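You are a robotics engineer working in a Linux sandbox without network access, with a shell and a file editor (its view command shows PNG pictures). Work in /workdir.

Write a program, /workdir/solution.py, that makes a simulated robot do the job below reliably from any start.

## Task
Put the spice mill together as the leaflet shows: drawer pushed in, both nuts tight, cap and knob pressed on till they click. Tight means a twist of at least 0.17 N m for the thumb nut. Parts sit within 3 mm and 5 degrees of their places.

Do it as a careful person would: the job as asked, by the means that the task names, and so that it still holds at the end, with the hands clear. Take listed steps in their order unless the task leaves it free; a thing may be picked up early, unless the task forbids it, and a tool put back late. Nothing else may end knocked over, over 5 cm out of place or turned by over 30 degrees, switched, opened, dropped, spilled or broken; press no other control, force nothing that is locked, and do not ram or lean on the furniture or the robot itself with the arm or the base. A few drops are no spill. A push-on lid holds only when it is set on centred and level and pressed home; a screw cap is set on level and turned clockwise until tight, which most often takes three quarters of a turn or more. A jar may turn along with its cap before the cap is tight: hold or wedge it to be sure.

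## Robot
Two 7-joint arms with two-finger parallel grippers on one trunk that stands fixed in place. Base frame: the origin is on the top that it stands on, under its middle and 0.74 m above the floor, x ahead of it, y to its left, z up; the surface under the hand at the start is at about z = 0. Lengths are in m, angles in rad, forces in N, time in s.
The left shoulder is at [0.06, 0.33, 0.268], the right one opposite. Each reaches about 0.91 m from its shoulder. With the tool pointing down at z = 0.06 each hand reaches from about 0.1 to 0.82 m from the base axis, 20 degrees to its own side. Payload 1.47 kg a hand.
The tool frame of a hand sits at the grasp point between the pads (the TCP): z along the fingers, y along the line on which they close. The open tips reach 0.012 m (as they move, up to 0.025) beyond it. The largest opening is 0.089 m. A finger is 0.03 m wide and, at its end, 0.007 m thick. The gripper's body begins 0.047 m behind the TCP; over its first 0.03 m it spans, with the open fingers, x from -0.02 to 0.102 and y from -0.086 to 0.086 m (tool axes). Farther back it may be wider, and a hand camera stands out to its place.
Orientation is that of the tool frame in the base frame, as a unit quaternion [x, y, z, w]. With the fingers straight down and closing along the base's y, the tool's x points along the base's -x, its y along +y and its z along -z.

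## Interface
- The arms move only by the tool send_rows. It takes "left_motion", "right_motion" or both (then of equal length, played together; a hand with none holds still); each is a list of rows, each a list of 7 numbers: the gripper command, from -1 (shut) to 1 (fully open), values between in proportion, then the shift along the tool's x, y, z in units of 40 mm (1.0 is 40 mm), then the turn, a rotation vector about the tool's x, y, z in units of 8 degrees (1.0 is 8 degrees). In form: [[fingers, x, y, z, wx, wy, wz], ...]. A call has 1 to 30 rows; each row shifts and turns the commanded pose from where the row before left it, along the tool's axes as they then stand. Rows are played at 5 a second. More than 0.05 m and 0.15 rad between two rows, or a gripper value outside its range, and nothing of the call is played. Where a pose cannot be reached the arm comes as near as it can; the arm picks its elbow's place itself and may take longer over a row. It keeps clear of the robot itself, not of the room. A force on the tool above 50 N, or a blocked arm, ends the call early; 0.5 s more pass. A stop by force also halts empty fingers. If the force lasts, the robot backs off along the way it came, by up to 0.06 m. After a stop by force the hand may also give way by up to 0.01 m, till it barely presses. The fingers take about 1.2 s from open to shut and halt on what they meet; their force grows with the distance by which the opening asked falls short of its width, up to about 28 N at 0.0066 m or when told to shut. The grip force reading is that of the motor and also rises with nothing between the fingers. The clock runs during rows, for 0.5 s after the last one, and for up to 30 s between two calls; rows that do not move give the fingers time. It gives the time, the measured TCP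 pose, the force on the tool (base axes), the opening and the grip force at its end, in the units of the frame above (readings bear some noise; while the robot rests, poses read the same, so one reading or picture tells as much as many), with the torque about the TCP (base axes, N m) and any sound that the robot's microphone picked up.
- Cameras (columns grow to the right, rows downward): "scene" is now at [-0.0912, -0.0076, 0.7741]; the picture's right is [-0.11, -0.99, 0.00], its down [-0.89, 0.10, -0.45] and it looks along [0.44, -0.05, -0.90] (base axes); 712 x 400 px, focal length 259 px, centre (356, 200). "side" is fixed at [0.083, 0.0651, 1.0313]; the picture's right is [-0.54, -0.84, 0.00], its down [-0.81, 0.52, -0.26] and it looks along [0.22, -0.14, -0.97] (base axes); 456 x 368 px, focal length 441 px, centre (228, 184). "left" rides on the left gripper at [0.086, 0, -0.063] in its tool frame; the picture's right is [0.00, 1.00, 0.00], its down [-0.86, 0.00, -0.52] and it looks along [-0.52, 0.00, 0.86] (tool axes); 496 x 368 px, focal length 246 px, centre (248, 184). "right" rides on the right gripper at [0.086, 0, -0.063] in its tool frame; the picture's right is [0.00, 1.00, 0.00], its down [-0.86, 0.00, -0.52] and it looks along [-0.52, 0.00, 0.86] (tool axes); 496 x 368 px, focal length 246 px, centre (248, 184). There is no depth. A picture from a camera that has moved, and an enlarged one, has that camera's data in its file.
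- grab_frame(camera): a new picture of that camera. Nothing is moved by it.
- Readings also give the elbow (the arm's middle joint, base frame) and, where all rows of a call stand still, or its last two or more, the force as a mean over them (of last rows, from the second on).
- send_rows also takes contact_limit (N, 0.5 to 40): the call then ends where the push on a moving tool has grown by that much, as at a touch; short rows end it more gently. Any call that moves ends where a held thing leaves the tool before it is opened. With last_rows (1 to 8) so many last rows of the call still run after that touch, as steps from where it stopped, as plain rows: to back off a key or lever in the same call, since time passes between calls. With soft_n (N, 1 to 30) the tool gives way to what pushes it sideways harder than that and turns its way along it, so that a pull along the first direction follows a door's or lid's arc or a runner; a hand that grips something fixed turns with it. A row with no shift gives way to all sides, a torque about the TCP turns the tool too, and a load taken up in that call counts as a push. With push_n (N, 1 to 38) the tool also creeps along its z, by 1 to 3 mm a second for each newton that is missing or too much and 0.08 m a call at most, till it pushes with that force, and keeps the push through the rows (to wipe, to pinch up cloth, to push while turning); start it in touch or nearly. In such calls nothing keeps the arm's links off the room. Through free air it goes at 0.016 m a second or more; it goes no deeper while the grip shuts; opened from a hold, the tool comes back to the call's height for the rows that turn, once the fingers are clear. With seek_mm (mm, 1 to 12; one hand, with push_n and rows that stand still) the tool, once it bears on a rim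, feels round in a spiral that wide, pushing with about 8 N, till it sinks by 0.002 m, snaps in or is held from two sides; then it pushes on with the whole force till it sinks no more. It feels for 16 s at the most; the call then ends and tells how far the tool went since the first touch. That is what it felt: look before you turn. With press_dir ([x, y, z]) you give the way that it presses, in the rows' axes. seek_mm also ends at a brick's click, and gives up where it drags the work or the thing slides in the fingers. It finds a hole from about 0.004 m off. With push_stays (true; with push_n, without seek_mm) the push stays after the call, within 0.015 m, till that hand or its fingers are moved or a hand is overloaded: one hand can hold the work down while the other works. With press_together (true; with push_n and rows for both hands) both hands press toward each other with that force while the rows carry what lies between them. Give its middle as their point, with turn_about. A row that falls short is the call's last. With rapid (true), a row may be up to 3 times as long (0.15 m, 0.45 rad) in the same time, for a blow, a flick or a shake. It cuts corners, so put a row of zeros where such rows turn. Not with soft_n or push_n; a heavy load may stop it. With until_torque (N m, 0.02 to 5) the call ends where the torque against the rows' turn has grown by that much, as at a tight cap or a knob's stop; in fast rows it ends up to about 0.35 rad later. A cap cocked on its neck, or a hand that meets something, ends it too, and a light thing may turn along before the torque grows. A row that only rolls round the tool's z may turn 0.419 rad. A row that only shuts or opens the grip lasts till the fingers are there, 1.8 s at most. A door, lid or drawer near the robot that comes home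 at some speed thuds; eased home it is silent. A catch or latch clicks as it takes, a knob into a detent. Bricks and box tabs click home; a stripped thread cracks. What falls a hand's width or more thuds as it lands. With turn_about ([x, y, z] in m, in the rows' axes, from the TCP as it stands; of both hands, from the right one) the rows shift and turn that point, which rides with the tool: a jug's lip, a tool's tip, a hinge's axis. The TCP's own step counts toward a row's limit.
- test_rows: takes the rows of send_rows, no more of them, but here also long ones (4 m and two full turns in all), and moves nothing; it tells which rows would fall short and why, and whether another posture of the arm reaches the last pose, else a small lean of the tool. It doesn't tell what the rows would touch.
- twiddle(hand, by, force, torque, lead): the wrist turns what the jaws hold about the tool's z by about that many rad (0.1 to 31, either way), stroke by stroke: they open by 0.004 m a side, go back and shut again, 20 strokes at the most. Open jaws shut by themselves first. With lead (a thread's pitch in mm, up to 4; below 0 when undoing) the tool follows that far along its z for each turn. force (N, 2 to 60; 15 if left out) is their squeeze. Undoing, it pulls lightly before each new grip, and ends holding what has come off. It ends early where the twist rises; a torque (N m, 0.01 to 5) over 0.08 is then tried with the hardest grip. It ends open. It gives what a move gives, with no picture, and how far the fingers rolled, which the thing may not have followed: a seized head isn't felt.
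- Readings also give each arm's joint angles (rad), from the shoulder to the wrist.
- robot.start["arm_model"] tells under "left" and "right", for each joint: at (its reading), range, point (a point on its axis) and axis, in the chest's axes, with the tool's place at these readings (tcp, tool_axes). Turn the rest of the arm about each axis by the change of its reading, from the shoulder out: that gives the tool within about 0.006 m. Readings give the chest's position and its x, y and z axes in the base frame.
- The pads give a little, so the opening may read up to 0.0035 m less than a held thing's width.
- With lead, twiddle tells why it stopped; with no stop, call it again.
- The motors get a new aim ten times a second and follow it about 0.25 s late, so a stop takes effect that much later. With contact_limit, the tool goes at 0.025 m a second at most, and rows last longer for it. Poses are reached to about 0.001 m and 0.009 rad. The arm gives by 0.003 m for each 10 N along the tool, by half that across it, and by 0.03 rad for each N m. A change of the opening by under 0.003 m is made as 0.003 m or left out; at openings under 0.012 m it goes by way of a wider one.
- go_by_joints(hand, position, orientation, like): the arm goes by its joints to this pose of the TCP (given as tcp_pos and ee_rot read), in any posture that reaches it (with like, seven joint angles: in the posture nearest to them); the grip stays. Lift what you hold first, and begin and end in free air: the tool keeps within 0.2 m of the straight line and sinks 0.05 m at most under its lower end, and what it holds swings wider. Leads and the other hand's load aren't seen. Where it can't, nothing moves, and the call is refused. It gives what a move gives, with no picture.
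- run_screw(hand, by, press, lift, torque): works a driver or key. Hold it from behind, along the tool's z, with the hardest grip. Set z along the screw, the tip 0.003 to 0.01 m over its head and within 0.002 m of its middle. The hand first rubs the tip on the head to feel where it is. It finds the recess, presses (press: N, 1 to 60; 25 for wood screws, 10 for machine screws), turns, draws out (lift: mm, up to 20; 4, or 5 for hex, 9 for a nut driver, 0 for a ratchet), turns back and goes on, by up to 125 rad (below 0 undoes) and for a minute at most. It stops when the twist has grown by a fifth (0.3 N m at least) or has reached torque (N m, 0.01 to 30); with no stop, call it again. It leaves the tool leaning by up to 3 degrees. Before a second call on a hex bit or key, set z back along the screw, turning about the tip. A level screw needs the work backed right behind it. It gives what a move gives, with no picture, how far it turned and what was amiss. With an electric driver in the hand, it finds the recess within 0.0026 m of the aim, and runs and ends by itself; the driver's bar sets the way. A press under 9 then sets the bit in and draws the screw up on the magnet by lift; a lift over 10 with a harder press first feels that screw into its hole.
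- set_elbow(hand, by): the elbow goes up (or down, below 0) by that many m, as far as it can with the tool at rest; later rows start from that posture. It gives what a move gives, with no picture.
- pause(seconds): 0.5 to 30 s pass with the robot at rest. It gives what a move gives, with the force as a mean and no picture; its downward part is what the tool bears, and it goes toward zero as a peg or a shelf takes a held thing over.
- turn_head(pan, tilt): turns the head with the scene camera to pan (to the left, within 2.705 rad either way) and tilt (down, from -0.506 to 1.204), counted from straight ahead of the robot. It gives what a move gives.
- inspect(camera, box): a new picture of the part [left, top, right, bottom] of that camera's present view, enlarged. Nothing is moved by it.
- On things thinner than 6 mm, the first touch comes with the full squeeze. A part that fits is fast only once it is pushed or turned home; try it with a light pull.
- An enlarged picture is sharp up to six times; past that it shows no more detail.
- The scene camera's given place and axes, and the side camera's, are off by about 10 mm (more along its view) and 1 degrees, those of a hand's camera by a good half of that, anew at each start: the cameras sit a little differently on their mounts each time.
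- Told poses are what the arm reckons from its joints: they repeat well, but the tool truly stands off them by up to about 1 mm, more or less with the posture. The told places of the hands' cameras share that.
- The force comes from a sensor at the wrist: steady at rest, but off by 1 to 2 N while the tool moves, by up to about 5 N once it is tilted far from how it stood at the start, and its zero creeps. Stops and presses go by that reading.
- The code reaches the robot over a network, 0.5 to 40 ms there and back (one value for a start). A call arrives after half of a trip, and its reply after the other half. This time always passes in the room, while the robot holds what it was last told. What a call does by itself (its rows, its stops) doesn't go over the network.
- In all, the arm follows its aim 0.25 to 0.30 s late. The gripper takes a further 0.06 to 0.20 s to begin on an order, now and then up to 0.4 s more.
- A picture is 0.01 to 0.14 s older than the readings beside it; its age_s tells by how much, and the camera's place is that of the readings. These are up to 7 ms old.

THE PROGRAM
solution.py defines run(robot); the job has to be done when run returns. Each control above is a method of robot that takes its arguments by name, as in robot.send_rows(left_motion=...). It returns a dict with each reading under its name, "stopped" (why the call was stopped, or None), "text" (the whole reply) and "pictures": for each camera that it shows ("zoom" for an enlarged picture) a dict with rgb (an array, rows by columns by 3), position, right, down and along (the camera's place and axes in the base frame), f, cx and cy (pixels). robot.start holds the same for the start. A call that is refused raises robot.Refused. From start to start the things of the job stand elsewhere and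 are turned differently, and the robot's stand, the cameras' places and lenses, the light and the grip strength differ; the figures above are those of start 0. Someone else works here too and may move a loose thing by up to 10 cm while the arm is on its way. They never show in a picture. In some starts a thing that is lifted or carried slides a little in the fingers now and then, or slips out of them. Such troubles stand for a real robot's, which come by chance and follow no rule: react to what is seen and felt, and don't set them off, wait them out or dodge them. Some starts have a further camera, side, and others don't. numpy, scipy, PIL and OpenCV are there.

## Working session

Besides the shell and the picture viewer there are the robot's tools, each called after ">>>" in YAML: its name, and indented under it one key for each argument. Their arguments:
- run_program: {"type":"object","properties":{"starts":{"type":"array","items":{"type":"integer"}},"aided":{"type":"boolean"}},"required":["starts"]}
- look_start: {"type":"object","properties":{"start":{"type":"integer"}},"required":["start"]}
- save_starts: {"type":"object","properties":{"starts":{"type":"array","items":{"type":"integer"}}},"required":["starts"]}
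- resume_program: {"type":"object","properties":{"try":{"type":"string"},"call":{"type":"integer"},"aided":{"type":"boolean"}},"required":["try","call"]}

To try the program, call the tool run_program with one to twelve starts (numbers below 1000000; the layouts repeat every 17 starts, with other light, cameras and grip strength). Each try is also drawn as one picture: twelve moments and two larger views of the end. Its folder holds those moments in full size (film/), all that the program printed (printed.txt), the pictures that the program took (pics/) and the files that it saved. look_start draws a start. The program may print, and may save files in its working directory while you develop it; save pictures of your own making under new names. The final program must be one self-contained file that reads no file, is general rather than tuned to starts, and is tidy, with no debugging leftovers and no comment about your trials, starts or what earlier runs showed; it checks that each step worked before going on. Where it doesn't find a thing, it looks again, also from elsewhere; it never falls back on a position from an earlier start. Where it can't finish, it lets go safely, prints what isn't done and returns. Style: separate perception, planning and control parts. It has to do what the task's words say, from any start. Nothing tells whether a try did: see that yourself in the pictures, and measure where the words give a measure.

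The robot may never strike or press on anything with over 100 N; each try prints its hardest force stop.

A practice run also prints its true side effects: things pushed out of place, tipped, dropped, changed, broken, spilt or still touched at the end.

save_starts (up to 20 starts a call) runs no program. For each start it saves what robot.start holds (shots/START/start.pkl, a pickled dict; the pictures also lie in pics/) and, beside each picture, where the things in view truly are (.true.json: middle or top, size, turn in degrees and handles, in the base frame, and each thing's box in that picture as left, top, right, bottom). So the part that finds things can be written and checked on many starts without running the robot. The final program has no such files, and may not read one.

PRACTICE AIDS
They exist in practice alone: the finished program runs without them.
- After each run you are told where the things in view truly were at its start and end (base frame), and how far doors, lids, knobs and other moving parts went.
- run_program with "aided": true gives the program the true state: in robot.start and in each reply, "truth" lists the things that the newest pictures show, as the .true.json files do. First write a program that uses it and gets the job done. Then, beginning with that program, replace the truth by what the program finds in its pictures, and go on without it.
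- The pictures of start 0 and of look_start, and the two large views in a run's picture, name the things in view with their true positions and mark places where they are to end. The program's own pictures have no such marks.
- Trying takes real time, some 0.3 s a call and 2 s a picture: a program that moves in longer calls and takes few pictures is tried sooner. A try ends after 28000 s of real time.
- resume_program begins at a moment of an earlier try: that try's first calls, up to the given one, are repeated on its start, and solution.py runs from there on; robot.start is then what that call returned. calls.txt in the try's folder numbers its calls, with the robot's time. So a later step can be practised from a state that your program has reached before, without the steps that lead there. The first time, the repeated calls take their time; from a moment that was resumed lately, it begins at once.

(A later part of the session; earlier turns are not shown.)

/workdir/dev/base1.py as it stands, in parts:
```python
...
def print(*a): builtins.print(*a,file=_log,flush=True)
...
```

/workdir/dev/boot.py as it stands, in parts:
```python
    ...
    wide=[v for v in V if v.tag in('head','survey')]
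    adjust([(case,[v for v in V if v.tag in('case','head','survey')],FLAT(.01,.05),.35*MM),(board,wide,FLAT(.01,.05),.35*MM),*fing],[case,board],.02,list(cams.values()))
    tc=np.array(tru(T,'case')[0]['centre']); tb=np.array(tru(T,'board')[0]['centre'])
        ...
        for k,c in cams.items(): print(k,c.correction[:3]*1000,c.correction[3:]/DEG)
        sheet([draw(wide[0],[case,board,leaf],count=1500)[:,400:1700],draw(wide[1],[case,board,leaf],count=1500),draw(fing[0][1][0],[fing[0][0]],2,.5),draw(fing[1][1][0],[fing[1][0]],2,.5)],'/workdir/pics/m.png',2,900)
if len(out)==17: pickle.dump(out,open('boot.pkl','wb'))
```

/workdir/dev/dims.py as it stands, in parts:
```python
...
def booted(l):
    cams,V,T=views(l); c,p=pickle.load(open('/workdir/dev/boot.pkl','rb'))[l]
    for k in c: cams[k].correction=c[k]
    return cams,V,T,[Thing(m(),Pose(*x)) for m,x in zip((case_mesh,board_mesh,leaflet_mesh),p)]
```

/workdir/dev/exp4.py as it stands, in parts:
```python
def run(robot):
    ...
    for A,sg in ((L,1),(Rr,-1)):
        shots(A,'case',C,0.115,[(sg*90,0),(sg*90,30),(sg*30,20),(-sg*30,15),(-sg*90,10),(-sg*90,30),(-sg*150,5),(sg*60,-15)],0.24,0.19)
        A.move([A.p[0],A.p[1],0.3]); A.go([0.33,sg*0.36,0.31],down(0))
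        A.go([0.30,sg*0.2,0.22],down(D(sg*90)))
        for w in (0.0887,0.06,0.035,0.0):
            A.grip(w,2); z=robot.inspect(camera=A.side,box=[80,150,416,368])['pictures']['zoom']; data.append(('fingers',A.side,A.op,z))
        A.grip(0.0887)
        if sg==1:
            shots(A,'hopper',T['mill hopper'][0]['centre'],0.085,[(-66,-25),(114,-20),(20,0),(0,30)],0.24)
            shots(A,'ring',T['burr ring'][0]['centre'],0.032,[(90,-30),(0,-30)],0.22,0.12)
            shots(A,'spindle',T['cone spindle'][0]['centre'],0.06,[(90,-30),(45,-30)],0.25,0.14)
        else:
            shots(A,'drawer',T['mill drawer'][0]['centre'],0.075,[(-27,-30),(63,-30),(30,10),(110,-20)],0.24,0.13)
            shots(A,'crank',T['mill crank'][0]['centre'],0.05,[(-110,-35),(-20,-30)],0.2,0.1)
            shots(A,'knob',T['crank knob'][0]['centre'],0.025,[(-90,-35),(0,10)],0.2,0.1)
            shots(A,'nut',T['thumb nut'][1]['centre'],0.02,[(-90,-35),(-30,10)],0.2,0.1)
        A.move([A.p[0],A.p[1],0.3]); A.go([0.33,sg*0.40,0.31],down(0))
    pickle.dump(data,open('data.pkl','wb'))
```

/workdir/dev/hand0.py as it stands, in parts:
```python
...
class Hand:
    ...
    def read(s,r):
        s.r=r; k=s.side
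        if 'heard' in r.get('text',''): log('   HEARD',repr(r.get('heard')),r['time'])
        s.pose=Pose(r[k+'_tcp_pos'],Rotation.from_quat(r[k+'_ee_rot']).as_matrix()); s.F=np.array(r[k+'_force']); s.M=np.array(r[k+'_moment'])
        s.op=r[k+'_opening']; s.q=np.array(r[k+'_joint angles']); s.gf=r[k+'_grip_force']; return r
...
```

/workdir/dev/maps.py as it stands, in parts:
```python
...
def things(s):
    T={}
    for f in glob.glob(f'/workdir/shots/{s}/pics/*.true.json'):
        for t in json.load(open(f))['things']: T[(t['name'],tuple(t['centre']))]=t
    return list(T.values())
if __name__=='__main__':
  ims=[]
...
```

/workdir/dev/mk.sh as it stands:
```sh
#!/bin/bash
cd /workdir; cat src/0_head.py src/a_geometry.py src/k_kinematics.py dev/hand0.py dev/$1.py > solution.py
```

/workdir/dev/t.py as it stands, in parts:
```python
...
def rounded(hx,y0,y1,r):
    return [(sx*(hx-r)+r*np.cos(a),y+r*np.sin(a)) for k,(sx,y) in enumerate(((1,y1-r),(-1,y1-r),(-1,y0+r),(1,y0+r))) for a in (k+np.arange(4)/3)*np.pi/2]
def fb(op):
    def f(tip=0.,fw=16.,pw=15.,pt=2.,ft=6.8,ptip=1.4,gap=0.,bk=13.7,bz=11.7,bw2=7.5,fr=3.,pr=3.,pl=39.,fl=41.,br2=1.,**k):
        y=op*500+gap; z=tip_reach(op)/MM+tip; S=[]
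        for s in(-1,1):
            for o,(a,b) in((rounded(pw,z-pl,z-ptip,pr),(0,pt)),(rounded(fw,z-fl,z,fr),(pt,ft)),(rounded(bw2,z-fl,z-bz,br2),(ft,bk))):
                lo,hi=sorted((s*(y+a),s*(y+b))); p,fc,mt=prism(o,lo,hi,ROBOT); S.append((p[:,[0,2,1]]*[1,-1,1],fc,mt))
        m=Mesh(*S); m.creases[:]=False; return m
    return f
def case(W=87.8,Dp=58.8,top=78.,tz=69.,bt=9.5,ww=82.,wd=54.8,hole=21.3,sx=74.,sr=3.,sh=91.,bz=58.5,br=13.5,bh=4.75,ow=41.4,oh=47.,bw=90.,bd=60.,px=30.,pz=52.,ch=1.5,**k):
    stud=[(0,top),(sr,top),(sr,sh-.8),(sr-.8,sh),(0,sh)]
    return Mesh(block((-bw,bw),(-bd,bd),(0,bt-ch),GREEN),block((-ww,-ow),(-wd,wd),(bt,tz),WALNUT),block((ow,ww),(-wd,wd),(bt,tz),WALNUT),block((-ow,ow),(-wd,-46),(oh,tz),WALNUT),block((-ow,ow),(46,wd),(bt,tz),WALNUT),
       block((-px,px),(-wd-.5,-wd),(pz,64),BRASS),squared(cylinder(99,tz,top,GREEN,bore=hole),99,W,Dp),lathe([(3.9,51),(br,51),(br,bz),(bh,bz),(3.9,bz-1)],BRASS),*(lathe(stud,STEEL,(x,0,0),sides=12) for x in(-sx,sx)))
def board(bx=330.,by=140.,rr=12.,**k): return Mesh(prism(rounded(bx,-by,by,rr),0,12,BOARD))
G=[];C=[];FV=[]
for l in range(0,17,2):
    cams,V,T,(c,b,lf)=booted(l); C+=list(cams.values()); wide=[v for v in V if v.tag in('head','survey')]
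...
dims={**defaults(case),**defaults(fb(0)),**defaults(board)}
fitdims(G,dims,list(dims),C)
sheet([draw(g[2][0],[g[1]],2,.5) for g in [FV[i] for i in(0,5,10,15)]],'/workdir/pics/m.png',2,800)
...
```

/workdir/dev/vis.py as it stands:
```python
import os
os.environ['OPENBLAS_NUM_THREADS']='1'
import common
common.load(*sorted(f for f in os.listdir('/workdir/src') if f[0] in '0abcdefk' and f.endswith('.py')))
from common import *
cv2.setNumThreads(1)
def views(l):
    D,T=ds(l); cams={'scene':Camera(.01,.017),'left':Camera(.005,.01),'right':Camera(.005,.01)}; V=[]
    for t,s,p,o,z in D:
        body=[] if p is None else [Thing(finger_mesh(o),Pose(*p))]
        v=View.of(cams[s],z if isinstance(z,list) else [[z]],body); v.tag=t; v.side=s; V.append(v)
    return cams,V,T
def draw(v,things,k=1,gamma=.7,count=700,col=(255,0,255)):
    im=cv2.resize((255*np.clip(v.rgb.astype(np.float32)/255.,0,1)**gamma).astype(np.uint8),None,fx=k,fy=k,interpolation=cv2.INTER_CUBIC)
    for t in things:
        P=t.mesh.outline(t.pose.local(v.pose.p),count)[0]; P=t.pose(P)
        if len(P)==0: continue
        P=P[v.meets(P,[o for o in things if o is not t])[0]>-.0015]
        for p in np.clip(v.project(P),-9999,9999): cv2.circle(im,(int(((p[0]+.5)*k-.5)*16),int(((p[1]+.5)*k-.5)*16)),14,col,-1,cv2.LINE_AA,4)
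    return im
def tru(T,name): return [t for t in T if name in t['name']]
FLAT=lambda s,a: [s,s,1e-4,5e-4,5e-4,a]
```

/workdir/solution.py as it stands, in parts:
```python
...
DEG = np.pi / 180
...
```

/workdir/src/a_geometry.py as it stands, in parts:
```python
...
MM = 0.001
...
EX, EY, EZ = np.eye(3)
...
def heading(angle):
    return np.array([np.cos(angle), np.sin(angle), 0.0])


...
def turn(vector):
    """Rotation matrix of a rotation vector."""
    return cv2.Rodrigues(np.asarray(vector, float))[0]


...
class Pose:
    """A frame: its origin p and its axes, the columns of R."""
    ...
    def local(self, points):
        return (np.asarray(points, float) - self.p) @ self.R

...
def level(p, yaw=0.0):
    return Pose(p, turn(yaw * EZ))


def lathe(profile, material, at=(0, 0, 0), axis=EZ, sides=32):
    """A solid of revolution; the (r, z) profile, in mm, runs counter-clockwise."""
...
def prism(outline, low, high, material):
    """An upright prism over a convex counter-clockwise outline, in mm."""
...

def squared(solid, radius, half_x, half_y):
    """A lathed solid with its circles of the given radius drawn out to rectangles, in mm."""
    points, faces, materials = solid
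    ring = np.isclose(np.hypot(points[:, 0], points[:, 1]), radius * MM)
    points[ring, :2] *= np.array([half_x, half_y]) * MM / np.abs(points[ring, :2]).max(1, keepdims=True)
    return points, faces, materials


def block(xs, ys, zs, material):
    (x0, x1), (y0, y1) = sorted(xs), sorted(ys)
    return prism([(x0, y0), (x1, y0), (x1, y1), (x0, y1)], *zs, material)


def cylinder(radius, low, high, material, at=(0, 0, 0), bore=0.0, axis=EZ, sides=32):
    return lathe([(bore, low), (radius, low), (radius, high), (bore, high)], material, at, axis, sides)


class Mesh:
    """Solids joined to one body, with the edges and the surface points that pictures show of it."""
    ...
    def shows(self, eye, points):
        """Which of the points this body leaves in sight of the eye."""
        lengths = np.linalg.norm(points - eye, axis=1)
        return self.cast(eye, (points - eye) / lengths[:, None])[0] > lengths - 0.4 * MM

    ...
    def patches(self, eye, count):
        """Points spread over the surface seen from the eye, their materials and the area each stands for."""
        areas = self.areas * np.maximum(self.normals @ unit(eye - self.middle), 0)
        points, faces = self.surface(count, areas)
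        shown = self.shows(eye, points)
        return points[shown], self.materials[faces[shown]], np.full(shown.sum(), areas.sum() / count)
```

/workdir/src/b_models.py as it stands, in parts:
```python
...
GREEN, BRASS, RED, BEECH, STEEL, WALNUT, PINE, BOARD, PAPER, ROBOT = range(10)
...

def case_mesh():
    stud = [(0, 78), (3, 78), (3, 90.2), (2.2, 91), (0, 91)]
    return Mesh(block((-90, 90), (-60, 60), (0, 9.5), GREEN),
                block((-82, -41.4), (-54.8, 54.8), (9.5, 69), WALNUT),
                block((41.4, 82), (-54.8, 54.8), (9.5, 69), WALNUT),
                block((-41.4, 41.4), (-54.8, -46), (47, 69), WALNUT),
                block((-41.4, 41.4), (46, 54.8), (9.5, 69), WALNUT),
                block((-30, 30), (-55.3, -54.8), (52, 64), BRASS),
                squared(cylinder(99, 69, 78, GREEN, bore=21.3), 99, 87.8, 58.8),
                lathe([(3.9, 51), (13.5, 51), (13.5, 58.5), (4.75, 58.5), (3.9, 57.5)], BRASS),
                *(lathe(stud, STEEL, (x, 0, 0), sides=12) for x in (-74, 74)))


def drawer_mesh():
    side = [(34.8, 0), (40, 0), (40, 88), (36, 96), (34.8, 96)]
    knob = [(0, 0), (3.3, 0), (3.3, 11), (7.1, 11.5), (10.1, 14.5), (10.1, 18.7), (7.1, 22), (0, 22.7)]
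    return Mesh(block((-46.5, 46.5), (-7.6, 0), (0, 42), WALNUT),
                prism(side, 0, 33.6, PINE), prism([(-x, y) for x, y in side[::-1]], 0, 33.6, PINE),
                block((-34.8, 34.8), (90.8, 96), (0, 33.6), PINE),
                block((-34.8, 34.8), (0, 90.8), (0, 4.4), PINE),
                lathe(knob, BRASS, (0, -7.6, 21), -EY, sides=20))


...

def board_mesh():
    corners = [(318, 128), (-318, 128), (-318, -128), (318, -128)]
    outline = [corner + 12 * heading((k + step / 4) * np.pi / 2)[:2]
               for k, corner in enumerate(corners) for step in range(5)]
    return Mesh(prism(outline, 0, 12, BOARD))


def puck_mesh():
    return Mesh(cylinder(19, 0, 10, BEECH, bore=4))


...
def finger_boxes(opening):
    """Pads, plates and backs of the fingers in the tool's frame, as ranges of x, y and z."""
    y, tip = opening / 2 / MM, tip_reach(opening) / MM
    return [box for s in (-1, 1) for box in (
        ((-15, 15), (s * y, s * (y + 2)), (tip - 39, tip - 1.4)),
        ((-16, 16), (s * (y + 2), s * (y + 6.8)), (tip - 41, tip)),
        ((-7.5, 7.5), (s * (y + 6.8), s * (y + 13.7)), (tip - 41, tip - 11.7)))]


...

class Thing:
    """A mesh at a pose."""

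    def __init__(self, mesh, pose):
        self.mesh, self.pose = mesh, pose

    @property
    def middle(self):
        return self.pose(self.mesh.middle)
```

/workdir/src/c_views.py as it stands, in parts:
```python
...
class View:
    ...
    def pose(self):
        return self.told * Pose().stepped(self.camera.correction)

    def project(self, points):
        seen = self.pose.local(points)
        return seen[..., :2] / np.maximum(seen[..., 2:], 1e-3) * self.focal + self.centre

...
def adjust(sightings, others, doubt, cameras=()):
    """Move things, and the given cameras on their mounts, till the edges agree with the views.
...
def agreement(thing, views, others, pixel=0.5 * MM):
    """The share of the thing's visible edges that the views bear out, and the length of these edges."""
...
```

View /workdir/pics/m.png

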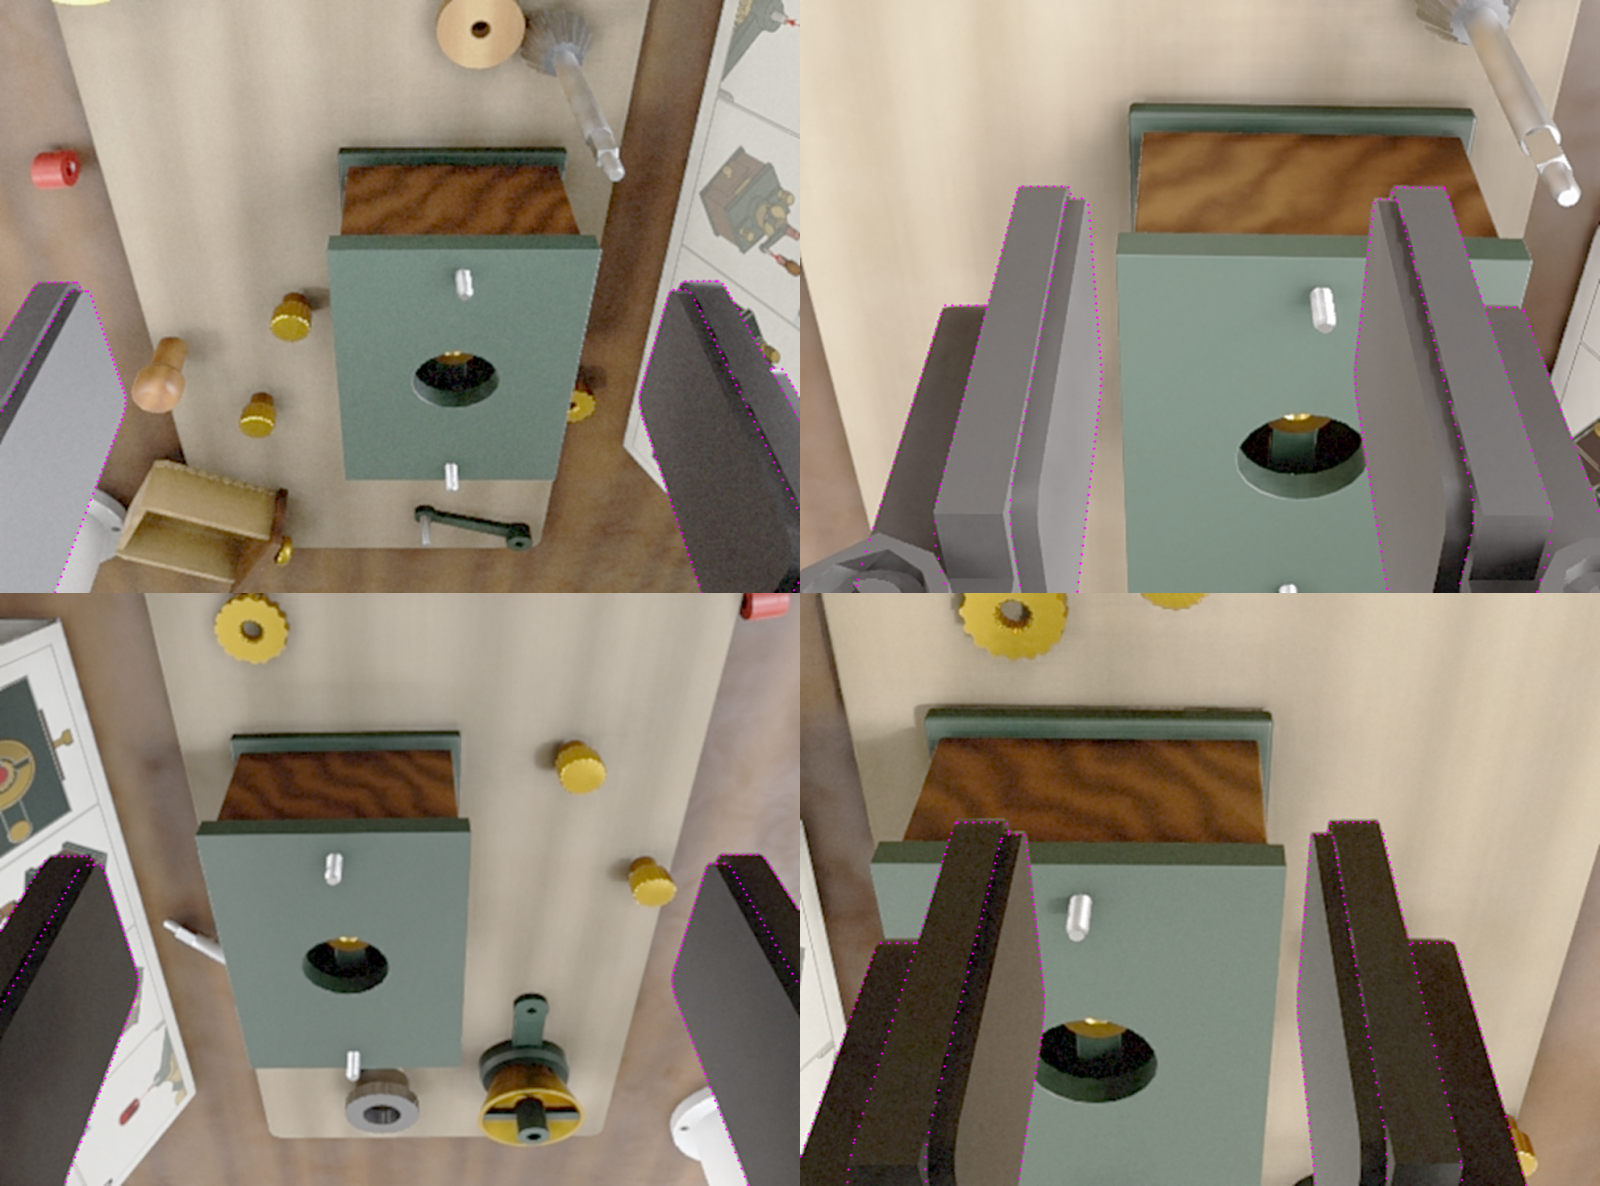

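```bash
cd /workdir; python3 - <<'E'
s=open('src/a_geometry.py').read()
s=s.replace('def squared(solid','''def rounded(xs, ys, radius):
    """The outline of a rectangle with round corners."""
    (x0, x1), (y0, y1) = (np.sort(ends) + [radius, -radius] for ends in (xs, ys))
    return [corner + radius * heading((k + step / 3) * np.pi / 2)[:2]
            for k, corner in enumerate([(x1, y1), (x0, y1), (x0, y0), (x1, y0)]) for step in range(4)]


def squared(solid''')
open('src/a_geometry.py','w').write(s)
s=open('src/b_models.py').read()
s=s[:s.index('def board_mesh')]+'''def board_mesh():
    return Mesh(prism(rounded((-329.5, 329.5), (-139.5, 139.5), 11.5), 0, 12, BOARD))


'''+s[s.index('def puck_mesh'):]
s=s[:s.index('        ((-15, 15), (s * y')]+'''        ((-14.8, 14.8), (s * y, s * (y + 2)), (tip - 38, tip - 1)),
        ((-15.7, 15.7), (s * (y + 2), s * (y + 7)), (tip - 40, tip)),
        ((-7.5, 7.5), (s * (y + 7), s * (y + 13.9)), (tip - 40, tip - 11.7)))]


def finger_mesh(opening):
    plates = [prism(rounded(xs, zs, 2.9), -max(ys), -min(ys), ROBOT) for xs, ys, zs in finger_boxes(opening)]
    mesh = Mesh(*((points @ turn(np.pi / 2 * EX).T, *rest) for points, *rest in plates))
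    mesh.creases[:] = False
    return mesh


'''+s[s.index('class Thing'):]
open('src/b_models.py','w').write(s)
s=open('dev/boot.py').read()
s=s.replace("""    adjust([(case,[v for v in V if v.tag in('case','head','survey')],FLAT(.01,.05),.35*MM),(board,wide,FLAT(.01,.05),.35*MM),*fing],[case,board],.02,list(cams.values()))""",
"""    S=[(case,[v for v in V if v.tag in('case','head','survey')],FLAT(.01,.05),.35*MM),(board,wide,FLAT(.01,.05),.35*MM)]
    adjust(S,[case,board],.02,list(cams.values())); c1={k:c.correction for k,c in cams.items()}
    adjust(S+fing,[case,board],.003,list(cams.values()))
    print('   d',[np.r_[(cams[k].correction-c1[k])[:3]*1000].round(1) for k in cams])""")
open('dev/boot.py','w').write(s)
E
cd dev; sed -i 's/bk=13.7,bz=11.7/bk=13.7,kz=11.7/; s/z-fl,z-bz,br2/z-fl,z-kz,br2/; s/br2=1\./br2=2.9/' t.py; cp t.py fitcase.py; python3 boot.py $(seq 0 16); time python3 t.py
```

```text
   d [array([-0.1,  0.2, -0.4]), array([-0.6, -0.5,  0.2]), array([0.2, 1. , 0.3])]
0 case [-0.145 -0.523] -90.1 board [0.392 0.256] -90.1 agree [0.68 0.8  0.78 0.88 0.55 0.73] 1.2
   d [array([ 1.9, -5.9, -0.8]), array([-1.9, -0.5,  0.6]), array([-0.2, -0.8, -0.4])]
1 case [-0.614  0.275] -90.3 board [-0.358  0.421] -90.2 agree [0.65 0.83 0.6  0.72 0.55 0.77] 1.1
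   d [array([0.5, 0.3, 0.1]), array([-0.8, -0. ,  0.4]), array([-1.2, -0.2,  0. ])]
2 case [-0.851 -0.567] -90.9 board [-0.904 -0.852] -90.9 agree [0.68 0.72 0.7  0.84 0.45 0.62] 1.2
   d [array([-17.4,   5.5,  -1.1]), array([ 0. , -0.5,  0. ]), array([ 0.1, -0.1,  0.3])]
3 case [-0.162 -0.301] -90.0 board [ 0.554 -0.369] -90.0 agree [0.71 0.81 0.54 0.82 0.66 0.77] 1.1
   d [array([ 3.7, -3.5, -0.6]), array([-0.6, -1.1, -0.4]), array([-0.2, -1.1,  0.4])]
4 case [-0.484 -0.385] -89.3 board [ 1.71  -0.933] -88.7 agree [0.79 0.53 0.78 0.78 0.81 0.88] 1.2
   d [array([0.4, 4.9, 2.5]), array([-0.1, -0.1,  0.4]), array([1.1, 0.2, 0.1])]
5 case [0.887 1.513] -106.9 board [1.615 1.825] -91.1 agree [0.63 0.78 0.73 0.82 0.48 0.55] 1.1
   d [array([-3.1,  0.2, -0.3]), array([-0.4,  0. ,  0.1]), array([ 1. , -0.4,  0.1])]
6 case [ 1.358 -0.661] -90.6 board [2.45  0.338] -90.6 agree [0.77 0.79 0.82 0.88 0.8  0.86] 1.2
   d [array([ 0.6, -0.6, -0.2]), array([ 0.1, -0.7,  0.2]), array([-0.8, -0.2, -0.1])]
7 case [-0.382 -0.215] 13.8 board [1.102 0.122] -90.1 agree [0.73 0.85 0.6  0.8  0.55 0.73] 1.2
   d [array([-0.6, -1.6, -0.3]), array([-0.4, -0.6,  0.1]), array([-0.3, -0.7,  0. ])]
8 case [1.095 1.039] -91.0 board [2.145 0.976] -91.0 agree [0.75 0.7  0.67 0.77 0.82 0.81] 1.2
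   d [array([0.1, 0.2, 0.1]), array([-0.1, -1.3, -0. ]), array([ 0.3, -1.1, -0. ])]
9 case [-0.474  0.79 ] 102.3 board [1.019 0.666] -88.5 agree [0.75 0.76 0.72 0.81 0.59 0.65] 1.2
   d [array([ 0.3, -0.5, -0. ]), array([ 0.1, -0.2,  0.3]), array([-0.4, -0.1,  0.2])]
10 case [-0.62   0.974] 88.0 board [0.835 1.671] -94.2 agree [0.62 0.71 0.63 0.81 0.67 0.81] 1.2
   d [array([ 0.5,  3.2, -1.2]), array([-0. , -0.4,  0.1]), array([-0.1, -0.2,  0.2])]
11 case [-0.228 -0.219] -88.7 board [ 0.648 -0.084] -88.7 agree [0.74 0.74 0.86 0.86 0.69 0.69] 1.1
   d [array([-0.4, -4.6, -1.7]), array([-1. ,  0.3,  0. ]), array([-1.6, -0.8, -0.1])]
12 case [-1.267  0.284] -89.2 board [-0.133 -0.461] -89.2 agree [0.77 0.64 0.67 0.77 0.5  0.67] 1.2
   d [array([-0.2, -3.1, -1.4]), array([-0.6, -1.1,  0.3]), array([-0.9, -0.5, -0.3])]
13 case [-0.189 -0.485] -88.6 board [ 0.674 -0.271] -88.7 agree [0.7  0.69 0.77 0.86 0.66 0.7 ] 1.2
   d [array([-1.1, -4.1, -2.2]), array([-1.1, -0.9, -0.2]), array([-1. ,  0.6, -0.4])]
14 case [-0.426 -0.558] -89.8 board [ 0.049 -1.564] -89.9 agree [0.6  0.78 0.63 0.73 0.47 0.38] 1.2
   d [array([ 0.1, -3.9,  0.2]), array([-0.6, -0.6,  0.1]), array([-0.6,  0.3, -0.1])]
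15 case [-0.019  0.481] -11.0 board [0.252 0.688] -90.2 agree [0.66 0.69 0.54 0.71 0.17 0.15] 1.1
   d [array([-0.4, -2.9, -2.1]), array([-0.8, -0.3,  0.2]), array([ 0.2, -0.1,  0.1])]
16 case [ 0.245 -0.517] -88.3 board [ 1.247 -1.341] -88.3 agree [0.7  0.76 0.81 0.87 0.67 0.81] 1.2
W=87.94(0.03) Dp=58.95(0.02) top=76.53(0.07) tz=67.17(0.07) bt=8.83(0.09) ww=82.45(0.04) wd=54.82(0.03) hole=21.37(0.01) sx=74.00(0.04) sr=2.94(0.02) sh=89.50(0.10) bz=56.75(0.09) br=13.43(0.02) bh=4.63(0.04) ow=41.40(0.04) oh=47.30(0.11) bw=89.60(0.04) bd=59.55(0.03) px=30.12(0.12) pz=51.98(0.12) ch=1.56(0.09) tip=0.78(0.22) fw=15.56(0.10) pw=14.73(0.06) pt=1.95(0.04) ft=7.00(0.04) ptip=1.11(0.19) gap=0.04(0.02) bk=13.89(0.08) kz=10.00(0.45) bw2=7.55(0.20) fr=3.09(0.32) pr=2.93(0.20) pl=38.58(0.20) fl=40.46(0.25) br2=2.82(0.58) bx=328.89(0.10) by=139.24(0.05) rr=11.33(0.23)
[0.87 0.91 0.83 0.82 0.91 0.88 0.57 0.68 0.68 0.75 0.85 0.85 0.76 0.85 0.72 0.86 0.8  0.86 0.92 0.87 0.81 0.88 0.78 0.85 0.88 0.82 0.59 0.86 0.76 0.8  0.72 0.69 0.81
 0.85 0.67 0.76]
real	0m11.856s
user	0m11.480s
sys	0m0.372s
```

```bash
cd /workdir/dev; sed -i 's/ch=1.5,\*\*k/ch=1.5,z0=0.,**k/; s/(0,bt-ch),GREEN/(z0,bt-ch),GREEN/; s/rr=12.,\*\*k): return Mesh(prism(rounded(bx,-by,by,rr),0,12,BOARD))/rr=12.,b0=0.,b1=12.,**k): return Mesh(prism(rounded(bx,-by,by,rr),b0,b1,BOARD))/' fitcase.py
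sed 's/fitdims(G,dims,list(dims),C)/fitdims(G,dims,[k for k in dims if k not in ("sh",)],C)/' fitcase.py > t.py; python3 t.py | head -1 & sed 's/fitdims(G,dims,list(dims),C)/fitdims(G,dims,list(dims),C,sig=5)/; s/range(0,17,2)/range(1,17,2)/' fitcase.py > t2.py; python3 t2.py | head -1; wait
```

```text
W=87.88(0.03) Dp=58.93(0.02) top=77.34(0.10) tz=67.97(0.11) bt=9.67(0.12) ww=82.43(0.04) wd=54.74(0.03) hole=21.40(0.01) sx=73.92(0.04) sr=2.82(0.02) sh=90.47(0.12) bz=57.60(0.12) br=13.37(0.02) bh=4.76(0.05) ow=41.39(0.04) oh=47.83(0.14) bw=89.45(0.04) bd=59.61(0.03) px=29.93(0.14) pz=53.99(0.14) ch=1.17(0.08) z0=2.60(0.13) tip=-0.29(0.26) fw=15.32(0.12) pw=14.84(0.07) pt=1.95(0.04) ft=7.10(0.05) ptip=0.75(0.24) gap=0.03(0.03) bk=14.05(0.10) kz=8.87(0.72) bw2=7.17(0.26) fr=2.32(0.39) pr=2.99(0.22) pl=38.16(0.23) fl=39.49(0.29) br2=3.51(0.94) bx=329.30(0.14) by=139.58(0.07) rr=11.48(0.21) b0=1.80(0.27) b1=11.34(0.23)
W=87.87(0.03) Dp=58.92(0.02) top=77.75(0.05) tz=68.38(0.06) bt=10.10(0.08) ww=82.41(0.04) wd=54.83(0.03) hole=21.34(0.01) sx=73.94(0.03) sr=2.88(0.02) bz=58.05(0.08) br=13.44(0.02) bh=4.68(0.05) ow=41.45(0.04) oh=48.51(0.09) bw=89.59(0.04) bd=59.77(0.03) px=30.10(0.13) pz=53.68(0.11) ch=1.29(0.08) z0=3.07(0.09) tip=-0.25(0.21) fw=15.56(0.10) pw=14.72(0.06) pt=1.96(0.04) ft=7.00(0.04) ptip=1.11(0.20) gap=0.04(0.02) bk=13.89(0.08) kz=9.86(0.44) bw2=7.56(0.20) fr=3.07(0.33) pr=2.86(0.19) pl=38.42(0.20) fl=40.40(0.26) br2=2.81(0.58) bx=329.24(0.13) by=139.56(0.07) rr=11.51(0.22) b0=1.83(0.25) b1=11.81(0.21)
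```

```bash
cd /workdir; python3 - <<'E'
s=open('src/b_models.py').read()
i=s.index('def case_mesh'); j=s.index('def drawer_mesh')
s=s[:i]+'''def case_mesh():
    stud = [(0, 77.9), (2.9, 77.9), (2.9, 90.2), (2.1, 91), (0, 91)]
    return Mesh(block((-80, 80), (-50, 50), (0, 3), GREEN),
                block((-89.6, 89.6), (-59.8, 59.8), (3, 8.9), GREEN),
                block((-82.4, -41.4), (-54.8, 54.8), (10, 68.5), WALNUT),
                block((41.4, 82.4), (-54.8, 54.8), (10, 68.5), WALNUT),
                block((-41.4, 41.4), (-54.8, -46), (48.5, 68.5), WALNUT),
                block((-41.4, 41.4), (46, 54.8), (10, 68.5), WALNUT),
                block((-30, 30), (-55.3, -54.8), (53.8, 64), BRASS),
                squared(cylinder(99, 68.5, 77.9, GREEN, bore=21.35), 99, 87.9, 58.9),
                lathe([(3.9, 51), (13.45, 51), (13.45, 58.2), (4.7, 58.2), (3.9, 57.2)], BRASS),
                *(lathe(stud, STEEL, (x, 0, 0), sides=12) for x in (-74, 74)))


'''+s[j:]
s=s.replace('rounded((-329.5, 329.5), (-139.5, 139.5), 11.5), 0, 12','rounded((-329.3, 329.3), (-139.6, 139.6), 11.5), 1.8, 11.9')
s=s.replace('(-14.8, 14.8)','(-14.7, 14.7)').replace('(-15.7, 15.7)','(-15.6, 15.6)').replace('tip - 38, tip - 1)','tip - 38.4, tip - 1.2)').replace('(tip - 40, tip)','(tip - 40.4, tip - 0.1)').replace('(tip - 40, tip - 11.7)','(tip - 40.4, tip - 10)')
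open('src/b_models.py','w').write(s)
E
cd dev; python3 boot.py $(seq 0 16) | grep -v '^   d' | cut -d' ' -f1-30; sed -i 's/draw(fing\[0\]\[1\]\[0\],\[fing\[0\]\[0\]\],2,.5),draw(fing\[1\]\[1\]\[0\],\[fing\[1\]\[0\]\],2,.5)/draw(fing[2][1][0],[fing[2][0]],2,.5),draw(fing[3][1][0],[fing[3][0]],2,.5)/' boot.py; python3 boot.py 15
```

```text
0 case [-0.527 -0.679] -90.2 board [ 0.378 -0.055] -90.2 agree [0.72 0.79 0.73 0.86 0.57 0.72] 1.2
1 case [-0.892  0.184] -90.3 board [-0.857  0.445] -90.2 agree [0.71 0.81 0.69 0.77 0.7  0.78] 1.1
2 case [-0.985 -0.517] -90.8 board [-0.405 -0.7  ] -90.8 agree [0.69 0.71 0.8  0.88 0.48 0.58] 1.2
3 case [-0.184 -0.341] -89.9 board [-0.027 -0.335] -89.9 agree [0.73 0.73 0.69 0.91 0.69 0.81] 1.2
4 case [-0.498 -0.388] -89.4 board [ 1.476 -1.05 ] -88.9 agree [0.86 0.54 0.81 0.79 0.84 0.86] 1.2
5 case [0.861 1.473] -107.0 board [1.706 2.095] -91.1 agree [0.67 0.77 0.72 0.82 0.74 0.82] 1.2
6 case [ 1.463 -0.65 ] -90.6 board [2.765 0.46 ] -90.6 agree [0.81 0.76 0.84 0.88 0.77 0.88] 1.2
7 case [-0.466 -0.236] 13.8 board [ 0.733 -0.022] -90.1 agree [0.79 0.82 0.62 0.84 0.7  0.78] 1.1
8 case [1.181 0.962] -90.9 board [2.082 0.619] -91.0 agree [0.8  0.71 0.66 0.83 0.67 0.82] 1.1
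9 case [-0.355  0.813] 102.2 board [1.138 0.685] -88.6 agree [0.79 0.76 0.76 0.82 0.78 0.79] 1.1
10 case [-0.19   0.848] 88.2 board [0.99  1.117] -94.1 agree [0.66 0.72 0.82 0.88 0.49 0.73] 1.1
11 case [-0.215 -0.127] -88.7 board [ 0.378 -0.312] -88.7 agree [0.76 0.73 0.89 0.88 0.75 0.73] 1.1
12 case [-1.201  0.169] -89.2 board [-0.355 -0.351] -89.2 agree [0.82 0.62 0.7  0.79 0.5  0.8 ] 1.1
13 case [-0.196 -0.422] -88.6 board [0.568 0.029] -88.6 agree [0.75 0.71 0.84 0.88 0.65 0.75] 1.3
14 case [-0.424 -0.742] -89.8 board [-0.022 -1.261] -89.8 agree [0.61 0.82 0.69 0.86 0.6  0.48] 1.2
15 case [0.12  0.285] -10.9 board [0.06  0.604] -90.2 agree [0.71 0.78 0.6  0.76 0.43 0.25] 1.1
16 case [ 0.179 -0.529] -88.2 board [ 1.413 -1.261] -88.3 agree [0.71 0.79 0.8  0.87 0.69 0.79] 1.1
   d [array([0.2, 0.1, 0. ]), array([-0.2,  0.3,  0.2]), array([-1. ,  0.3, -0.1])]
15 case [0.12  0.285] -10.9 board [0.06  0.604] -90.2 agree [0.71 0.78 0.6  0.76 0.43 0.25] 1.2
scene [-1.046 -5.866 -8.453] [-0.446 -0.666  0.301]
left [-1.731 -0.756 -5.624] [-0.594 -0.209 -0.035]
right [0.961 0.616 6.874] [-0.39   0.453 -0.035]
```

View /workdir/pics/m.png

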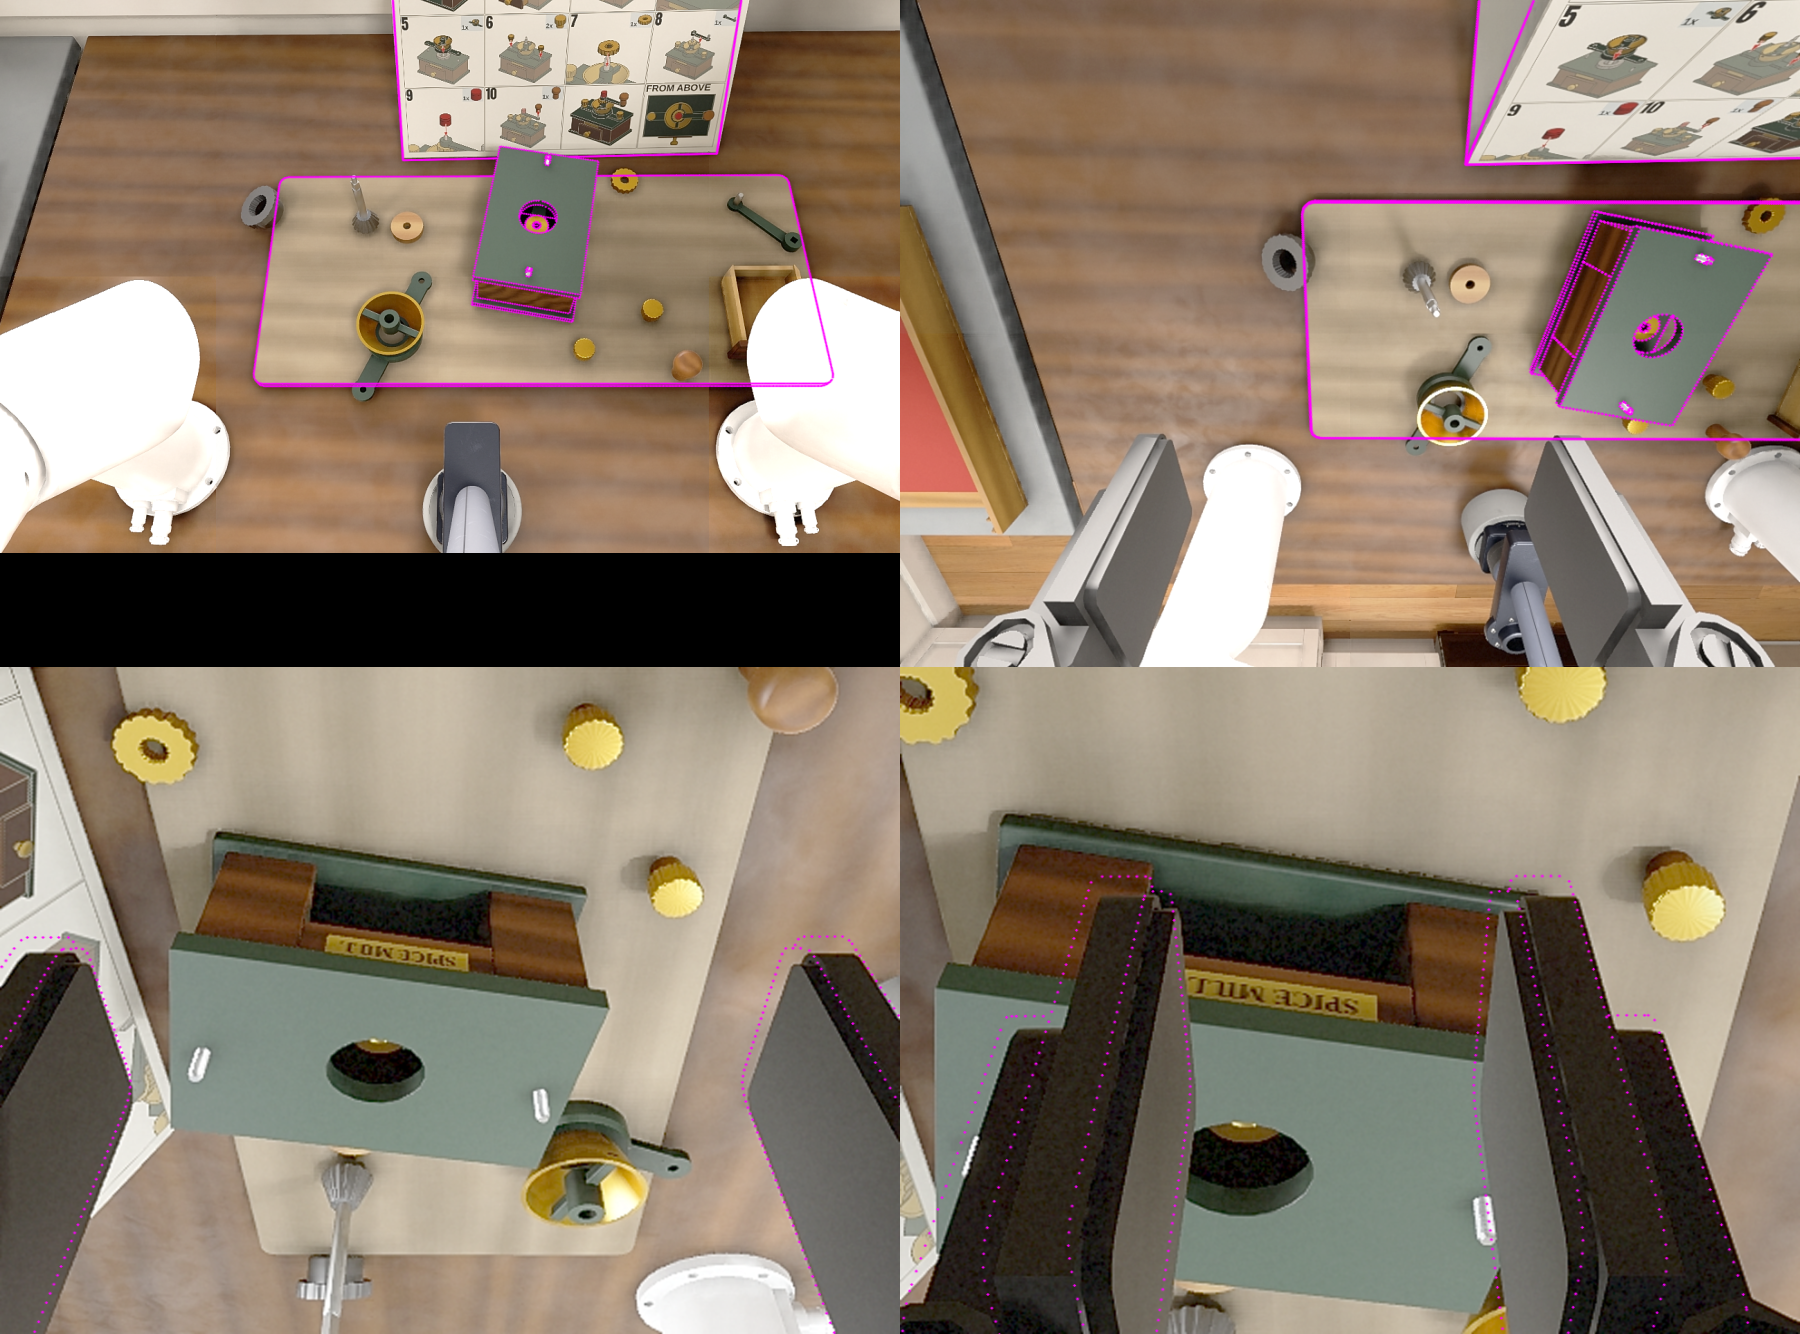

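```bash
cd /workdir; python3 - <<'E'
s=open('dev/boot.py').read()
i=s.index("    S=[(case"); j=s.index("    tc=np")
s=s[:i]+"""    S=[(case,[v for v in V if v.tag in('case','head','survey')],FLAT(.01,.05),.6*MM),(board,wide,FLAT(.01,.05),.6*MM)]
    adjust(S,[case,board],.02,list(cams.values())); c1={k:c.correction for k,c in cams.items()}
    adjust(fing,[],.005,[cams['left'],cams['right']])
    for f in fing: pass
    adjust(S+fing,[case,board],.003,list(cams.values()))
    print(l,'d',*[np.r_[(cams[k].correction-c1[k])[:3]*1000].round(1) for k in('left','right')],end=' ')
"""+s[j:]
open('dev/boot.py','w').write(s)
E
cd dev; python3 boot.py $(seq 0 16) | sed 's/board.*agree//'
```

```text
0 d [-1.  -0.5  0.7] [0.3 0.3 0.7] 0 case [-0.571 -0.66 ] -90.1  [0.72 0.76 0.75 0.87 0.59 0.73] 1.3
1 d [-1.3 -0.3  0.7] [-0.9 -0.9  0.1] 1 case [-0.888  0.272] -90.2  [0.67 0.81 0.71 0.86 0.79 0.82] 1.2
2 d [-1.4 -0.   0.7] [-1.1 -0.7  0.4] 2 case [-0.993 -0.474] -90.8  [0.66 0.73 0.81 0.88 0.6  0.69] 1.3
3 d [-0.2  0.2  0.4] [0.7 0.2 0.8] 3 case [-0.236 -0.327] -90.0  [0.72 0.81 0.73 0.91 0.74 0.82] 1.3
4 d [-0.2 -0.6 -0.4] [-0.2 -0.2  0.4] 4 case [-0.495 -0.391] -89.4  [0.85 0.47 0.81 0.8  0.87 0.86] 1.3
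5 d [ 0.1 -0.1  0.6] [ 0.8 -0.1 -0.6] 5 case [0.743 1.448] -106.9  [0.58 0.77 0.73 0.85 0.74 0.85] 1.3
6 d [-0.2  0.6  0.1] [ 0.9 -0.3  0.2] 6 case [ 1.459 -0.674] -90.6  [0.79 0.73 0.84 0.89 0.81 0.88] 1.4
7 d [ 0.2 -0.5  0.6] [-0.5 -0.4  0.5] 7 case [-0.491 -0.23 ] 13.8  [0.78 0.8  0.65 0.85 0.73 0.8 ] 1.5
8 d [-0.6  0.4  0.2] [-0.1 -0.3 -1.6] 8 case [0.964 0.539] -90.8  [0.76 0.72 0.65 0.83 0.35 0.54] 1.3
9 d [ 0.1 -0.4  0. ] [ 0.4 -1.6 -0.1] 9 case [-0.318  0.77 ] 102.2  [0.76 0.76 0.77 0.82 0.88 0.85] 1.2
10 d [0.1 0.3 0.7] [-0.6 -0.3  0.8] 10 case [-0.312  0.821] 88.1  [0.65 0.73 0.8  0.88 0.54 0.75] 1.4
11 d [ 0.2 -0.3 -0. ] [ 0.2 -0.5  0.5] 11 case [-0.188 -0.141] -88.7  [0.76 0.7  0.89 0.88 0.78 0.76] 1.2
12 d [-0.2  0.5  0.3] [-1.4  0.2 -0. ] 12 case [-1.253  0.216] -89.2  [0.81 0.62 0.7  0.82 0.5  0.77] 1.2
13 d [-0.6 -0.2  0.2] [-0.9 -0.7 -0. ] 13 case [-0.19  -0.405] -88.5  [0.74 0.68 0.84 0.89 0.61 0.78] 1.2
14 d [-1.1 -0.7  0.4] [-0.8  1.3  0.8] 14 case [-0.468 -0.606] -89.8  [0.59 0.78 0.69 0.87 0.78 0.76] 1.2
15 d [-0.8  0.   0.6] [-1.8 -0.8 -0.7] 15 case [0.466 0.415] -10.8  [0.62 0.76 0.62 0.81 0.61 0.81] 1.2
16 d [-0.4  0.3  0. ] [ 0.3 -0.2  0.3] 16 case [ 0.175 -0.524] -88.3  [0.71 0.78 0.8  0.87 0.7  0.8 ] 1.2
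```

```bash
cd /workdir; cat > dev/col.py <<'E'
from dims import *
MESH={k:globals()[k+'_mesh']() for k in 'drawer spindle ring hopper nut wheel crank cap knob'.split()}
KEY={'mill drawer':'drawer','cone spindle':'spindle','burr ring':'ring','mill hopper':'hopper','thumb nut':'nut','setting wheel':'wheel','mill crank':'crank','spindle cap':'cap','crank knob':'knob'}
def px(v,P): return cv2.remap(v.rgb.astype(np.float32),v.project(P).astype(np.float32)[None],None,cv2.INTER_LINEAR)[0]
if __name__=='__main__':
  out=[]; rng=np.random.default_rng(0)
  for l in range(17):
    cams,V,T,(c,b,lf)=booted(l); wide=[v for v in V if v.tag in('head','survey')]; things=[c,b,lf]; parts=[]
    pk=Thing(puck_mesh(),b.pose*Pose([-.15,.05,.012])); adjust([(pk,wide,FLAT(.01,.001),.6*MM)],things,.02); things.append(pk)
    for t in T:
        if t['name'] in KEY:
            m=MESH[KEY[t['name']]]; th=Thing(m,level(t['centre'],t['yaw']*DEG)*Pose(-m.middle))
            if t['tilt']>1: th.mesh=Mesh(cylinder(m.radius*1000,-60,60,ROBOT,sides=8)); th.pose=Pose(t['centre']); things.append(th); continue
            things.append(th); parts.append((KEY[t['name']],th))
    for n,th in parts: adjust([(th,wide,FLAT(.002,.02),.6*MM)],things,.002)
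    print(l,'puck',b.pose.local(pk.pose.p)*1000,round(agreement(pk,wide,things)[0],2),' '.join(f'{n}{agreement(th,wide,things)[0]:.2f}' for n,th in parts))
    for v in V:
        if v.tag in('fingers','mast'): continue
        for n,th in parts+[('case',c),('board',b),('puck',pk),('leaf',lf),('table',None)]:
            if th is None:
                P=np.c_[rng.uniform(.12,.62,500),rng.uniform(-.55,.55,500),np.zeros(500)]; M=np.full(500,10)
                if v.tag=='head': P=P[(abs(P[:,1])<.2)|(P[:,0]>.35)]; M=M[:len(P)]
            else:
                P,M,_=th.mesh.patches(th.pose.local(v.pose.p),400 if n in('case','board') else 100); P=th.pose(P)
            ok=v.shows(P,[t for t in things if t is not th])
            if v.tag=='head' and th is not None: ok&=(abs(P[:,1])<.25)|(P[:,0]>.35)
            if ok.sum(): out.append((l,v.side,v.tag,id(v),n,M[ok],px(v,P[ok])))
  pickle.dump(out,open('col.pkl','wb'))
E
cd dev; python3 col.py
```

```text
0 puck [-151.235   49.517   12.   ] 0.29 drawer0.62 spindle0.63 ring0.55 hopper0.64 wheel0.75 crank0.68 nut0.66 nut0.73 knob0.69
1 puck [-147.691   49.782   12.   ] 0.26 drawer0.51 ring0.77 hopper0.63 wheel0.78 nut0.68 nut0.71 cap0.76 knob0.69
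2 puck [-149.469   49.689   11.997] 0.23 spindle0.82 ring0.72 hopper0.65 wheel0.66 crank0.72 nut0.76 cap0.87
3 puck [-148.65    48.105   11.998] 0.31 spindle0.84 hopper0.75 wheel0.88 crank0.86 nut0.83 nut0.82 cap0.88
4 puck [-146.216   49.632   12.   ] 0.2 ring0.60 hopper0.65 wheel0.67 crank0.69 nut0.63 nut0.65 knob0.68
5 puck [-150.021   45.365   11.999] 0.38 ring0.00 hopper0.64 wheel0.83 crank0.77 nut0.71 nut0.71 cap0.88 knob0.69
6 puck [-149.045   53.258   12.001] 0.31 drawer0.63 spindle0.45 ring0.49 hopper0.53 wheel0.69 crank0.61 nut0.69 nut0.65 cap0.66 knob0.62
7 puck [-150.382   46.436   12.   ] 0.32 drawer0.80 spindle0.78 ring0.85 hopper0.79 wheel0.79 crank0.83 nut0.80 cap0.91
8 puck [-149.675   52.661   11.999] 0.25 drawer0.61 spindle0.41 ring0.62 wheel0.62 crank0.45 nut0.61 nut0.45 cap0.70
9 puck [-146.922   51.149   12.001] 0.2 drawer0.55 ring0.43 hopper0.57 wheel0.59 crank0.58 nut0.56 nut0.56 cap0.60 knob0.57
10 puck [-152.825   52.87    12.   ] 0.31 drawer0.65 spindle0.51 ring0.58 hopper0.58 crank0.60 nut0.50 cap0.65 knob0.57
11 puck [-155.765   52.794   11.999] 0.55 spindle0.63 ring0.55 wheel0.62 crank0.60 nut0.69 cap0.68 knob0.75
12 puck [-147.982   47.953   12.   ] 0.25 spindle0.51 ring0.49 hopper0.56 wheel0.57 crank0.53 nut0.61 nut0.52 cap0.59 knob0.54
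13 puck [-150.387   46.168   11.999] 0.38 drawer0.65 ring0.55 hopper0.65 wheel0.59 crank0.54 nut0.66 nut0.67 cap0.60 knob0.65
14 puck [-148.414   48.34    11.999] 0.26 drawer0.68 spindle0.66 ring0.69 hopper0.63 wheel0.66 crank0.65 nut0.71 nut0.68 cap0.66 knob0.66
15 puck [-152.172   50.825   12.   ] 0.24 drawer0.66 spindle0.86 hopper0.79 wheel0.86 crank0.91 nut0.85 nut0.85 knob0.82
16 puck [-146.969   50.509   12.   ] 0.25 drawer0.62 spindle0.67 ring0.70 hopper0.58 wheel0.66 crank0.53 nut0.64 nut0.70 cap0.70 knob0.64
```

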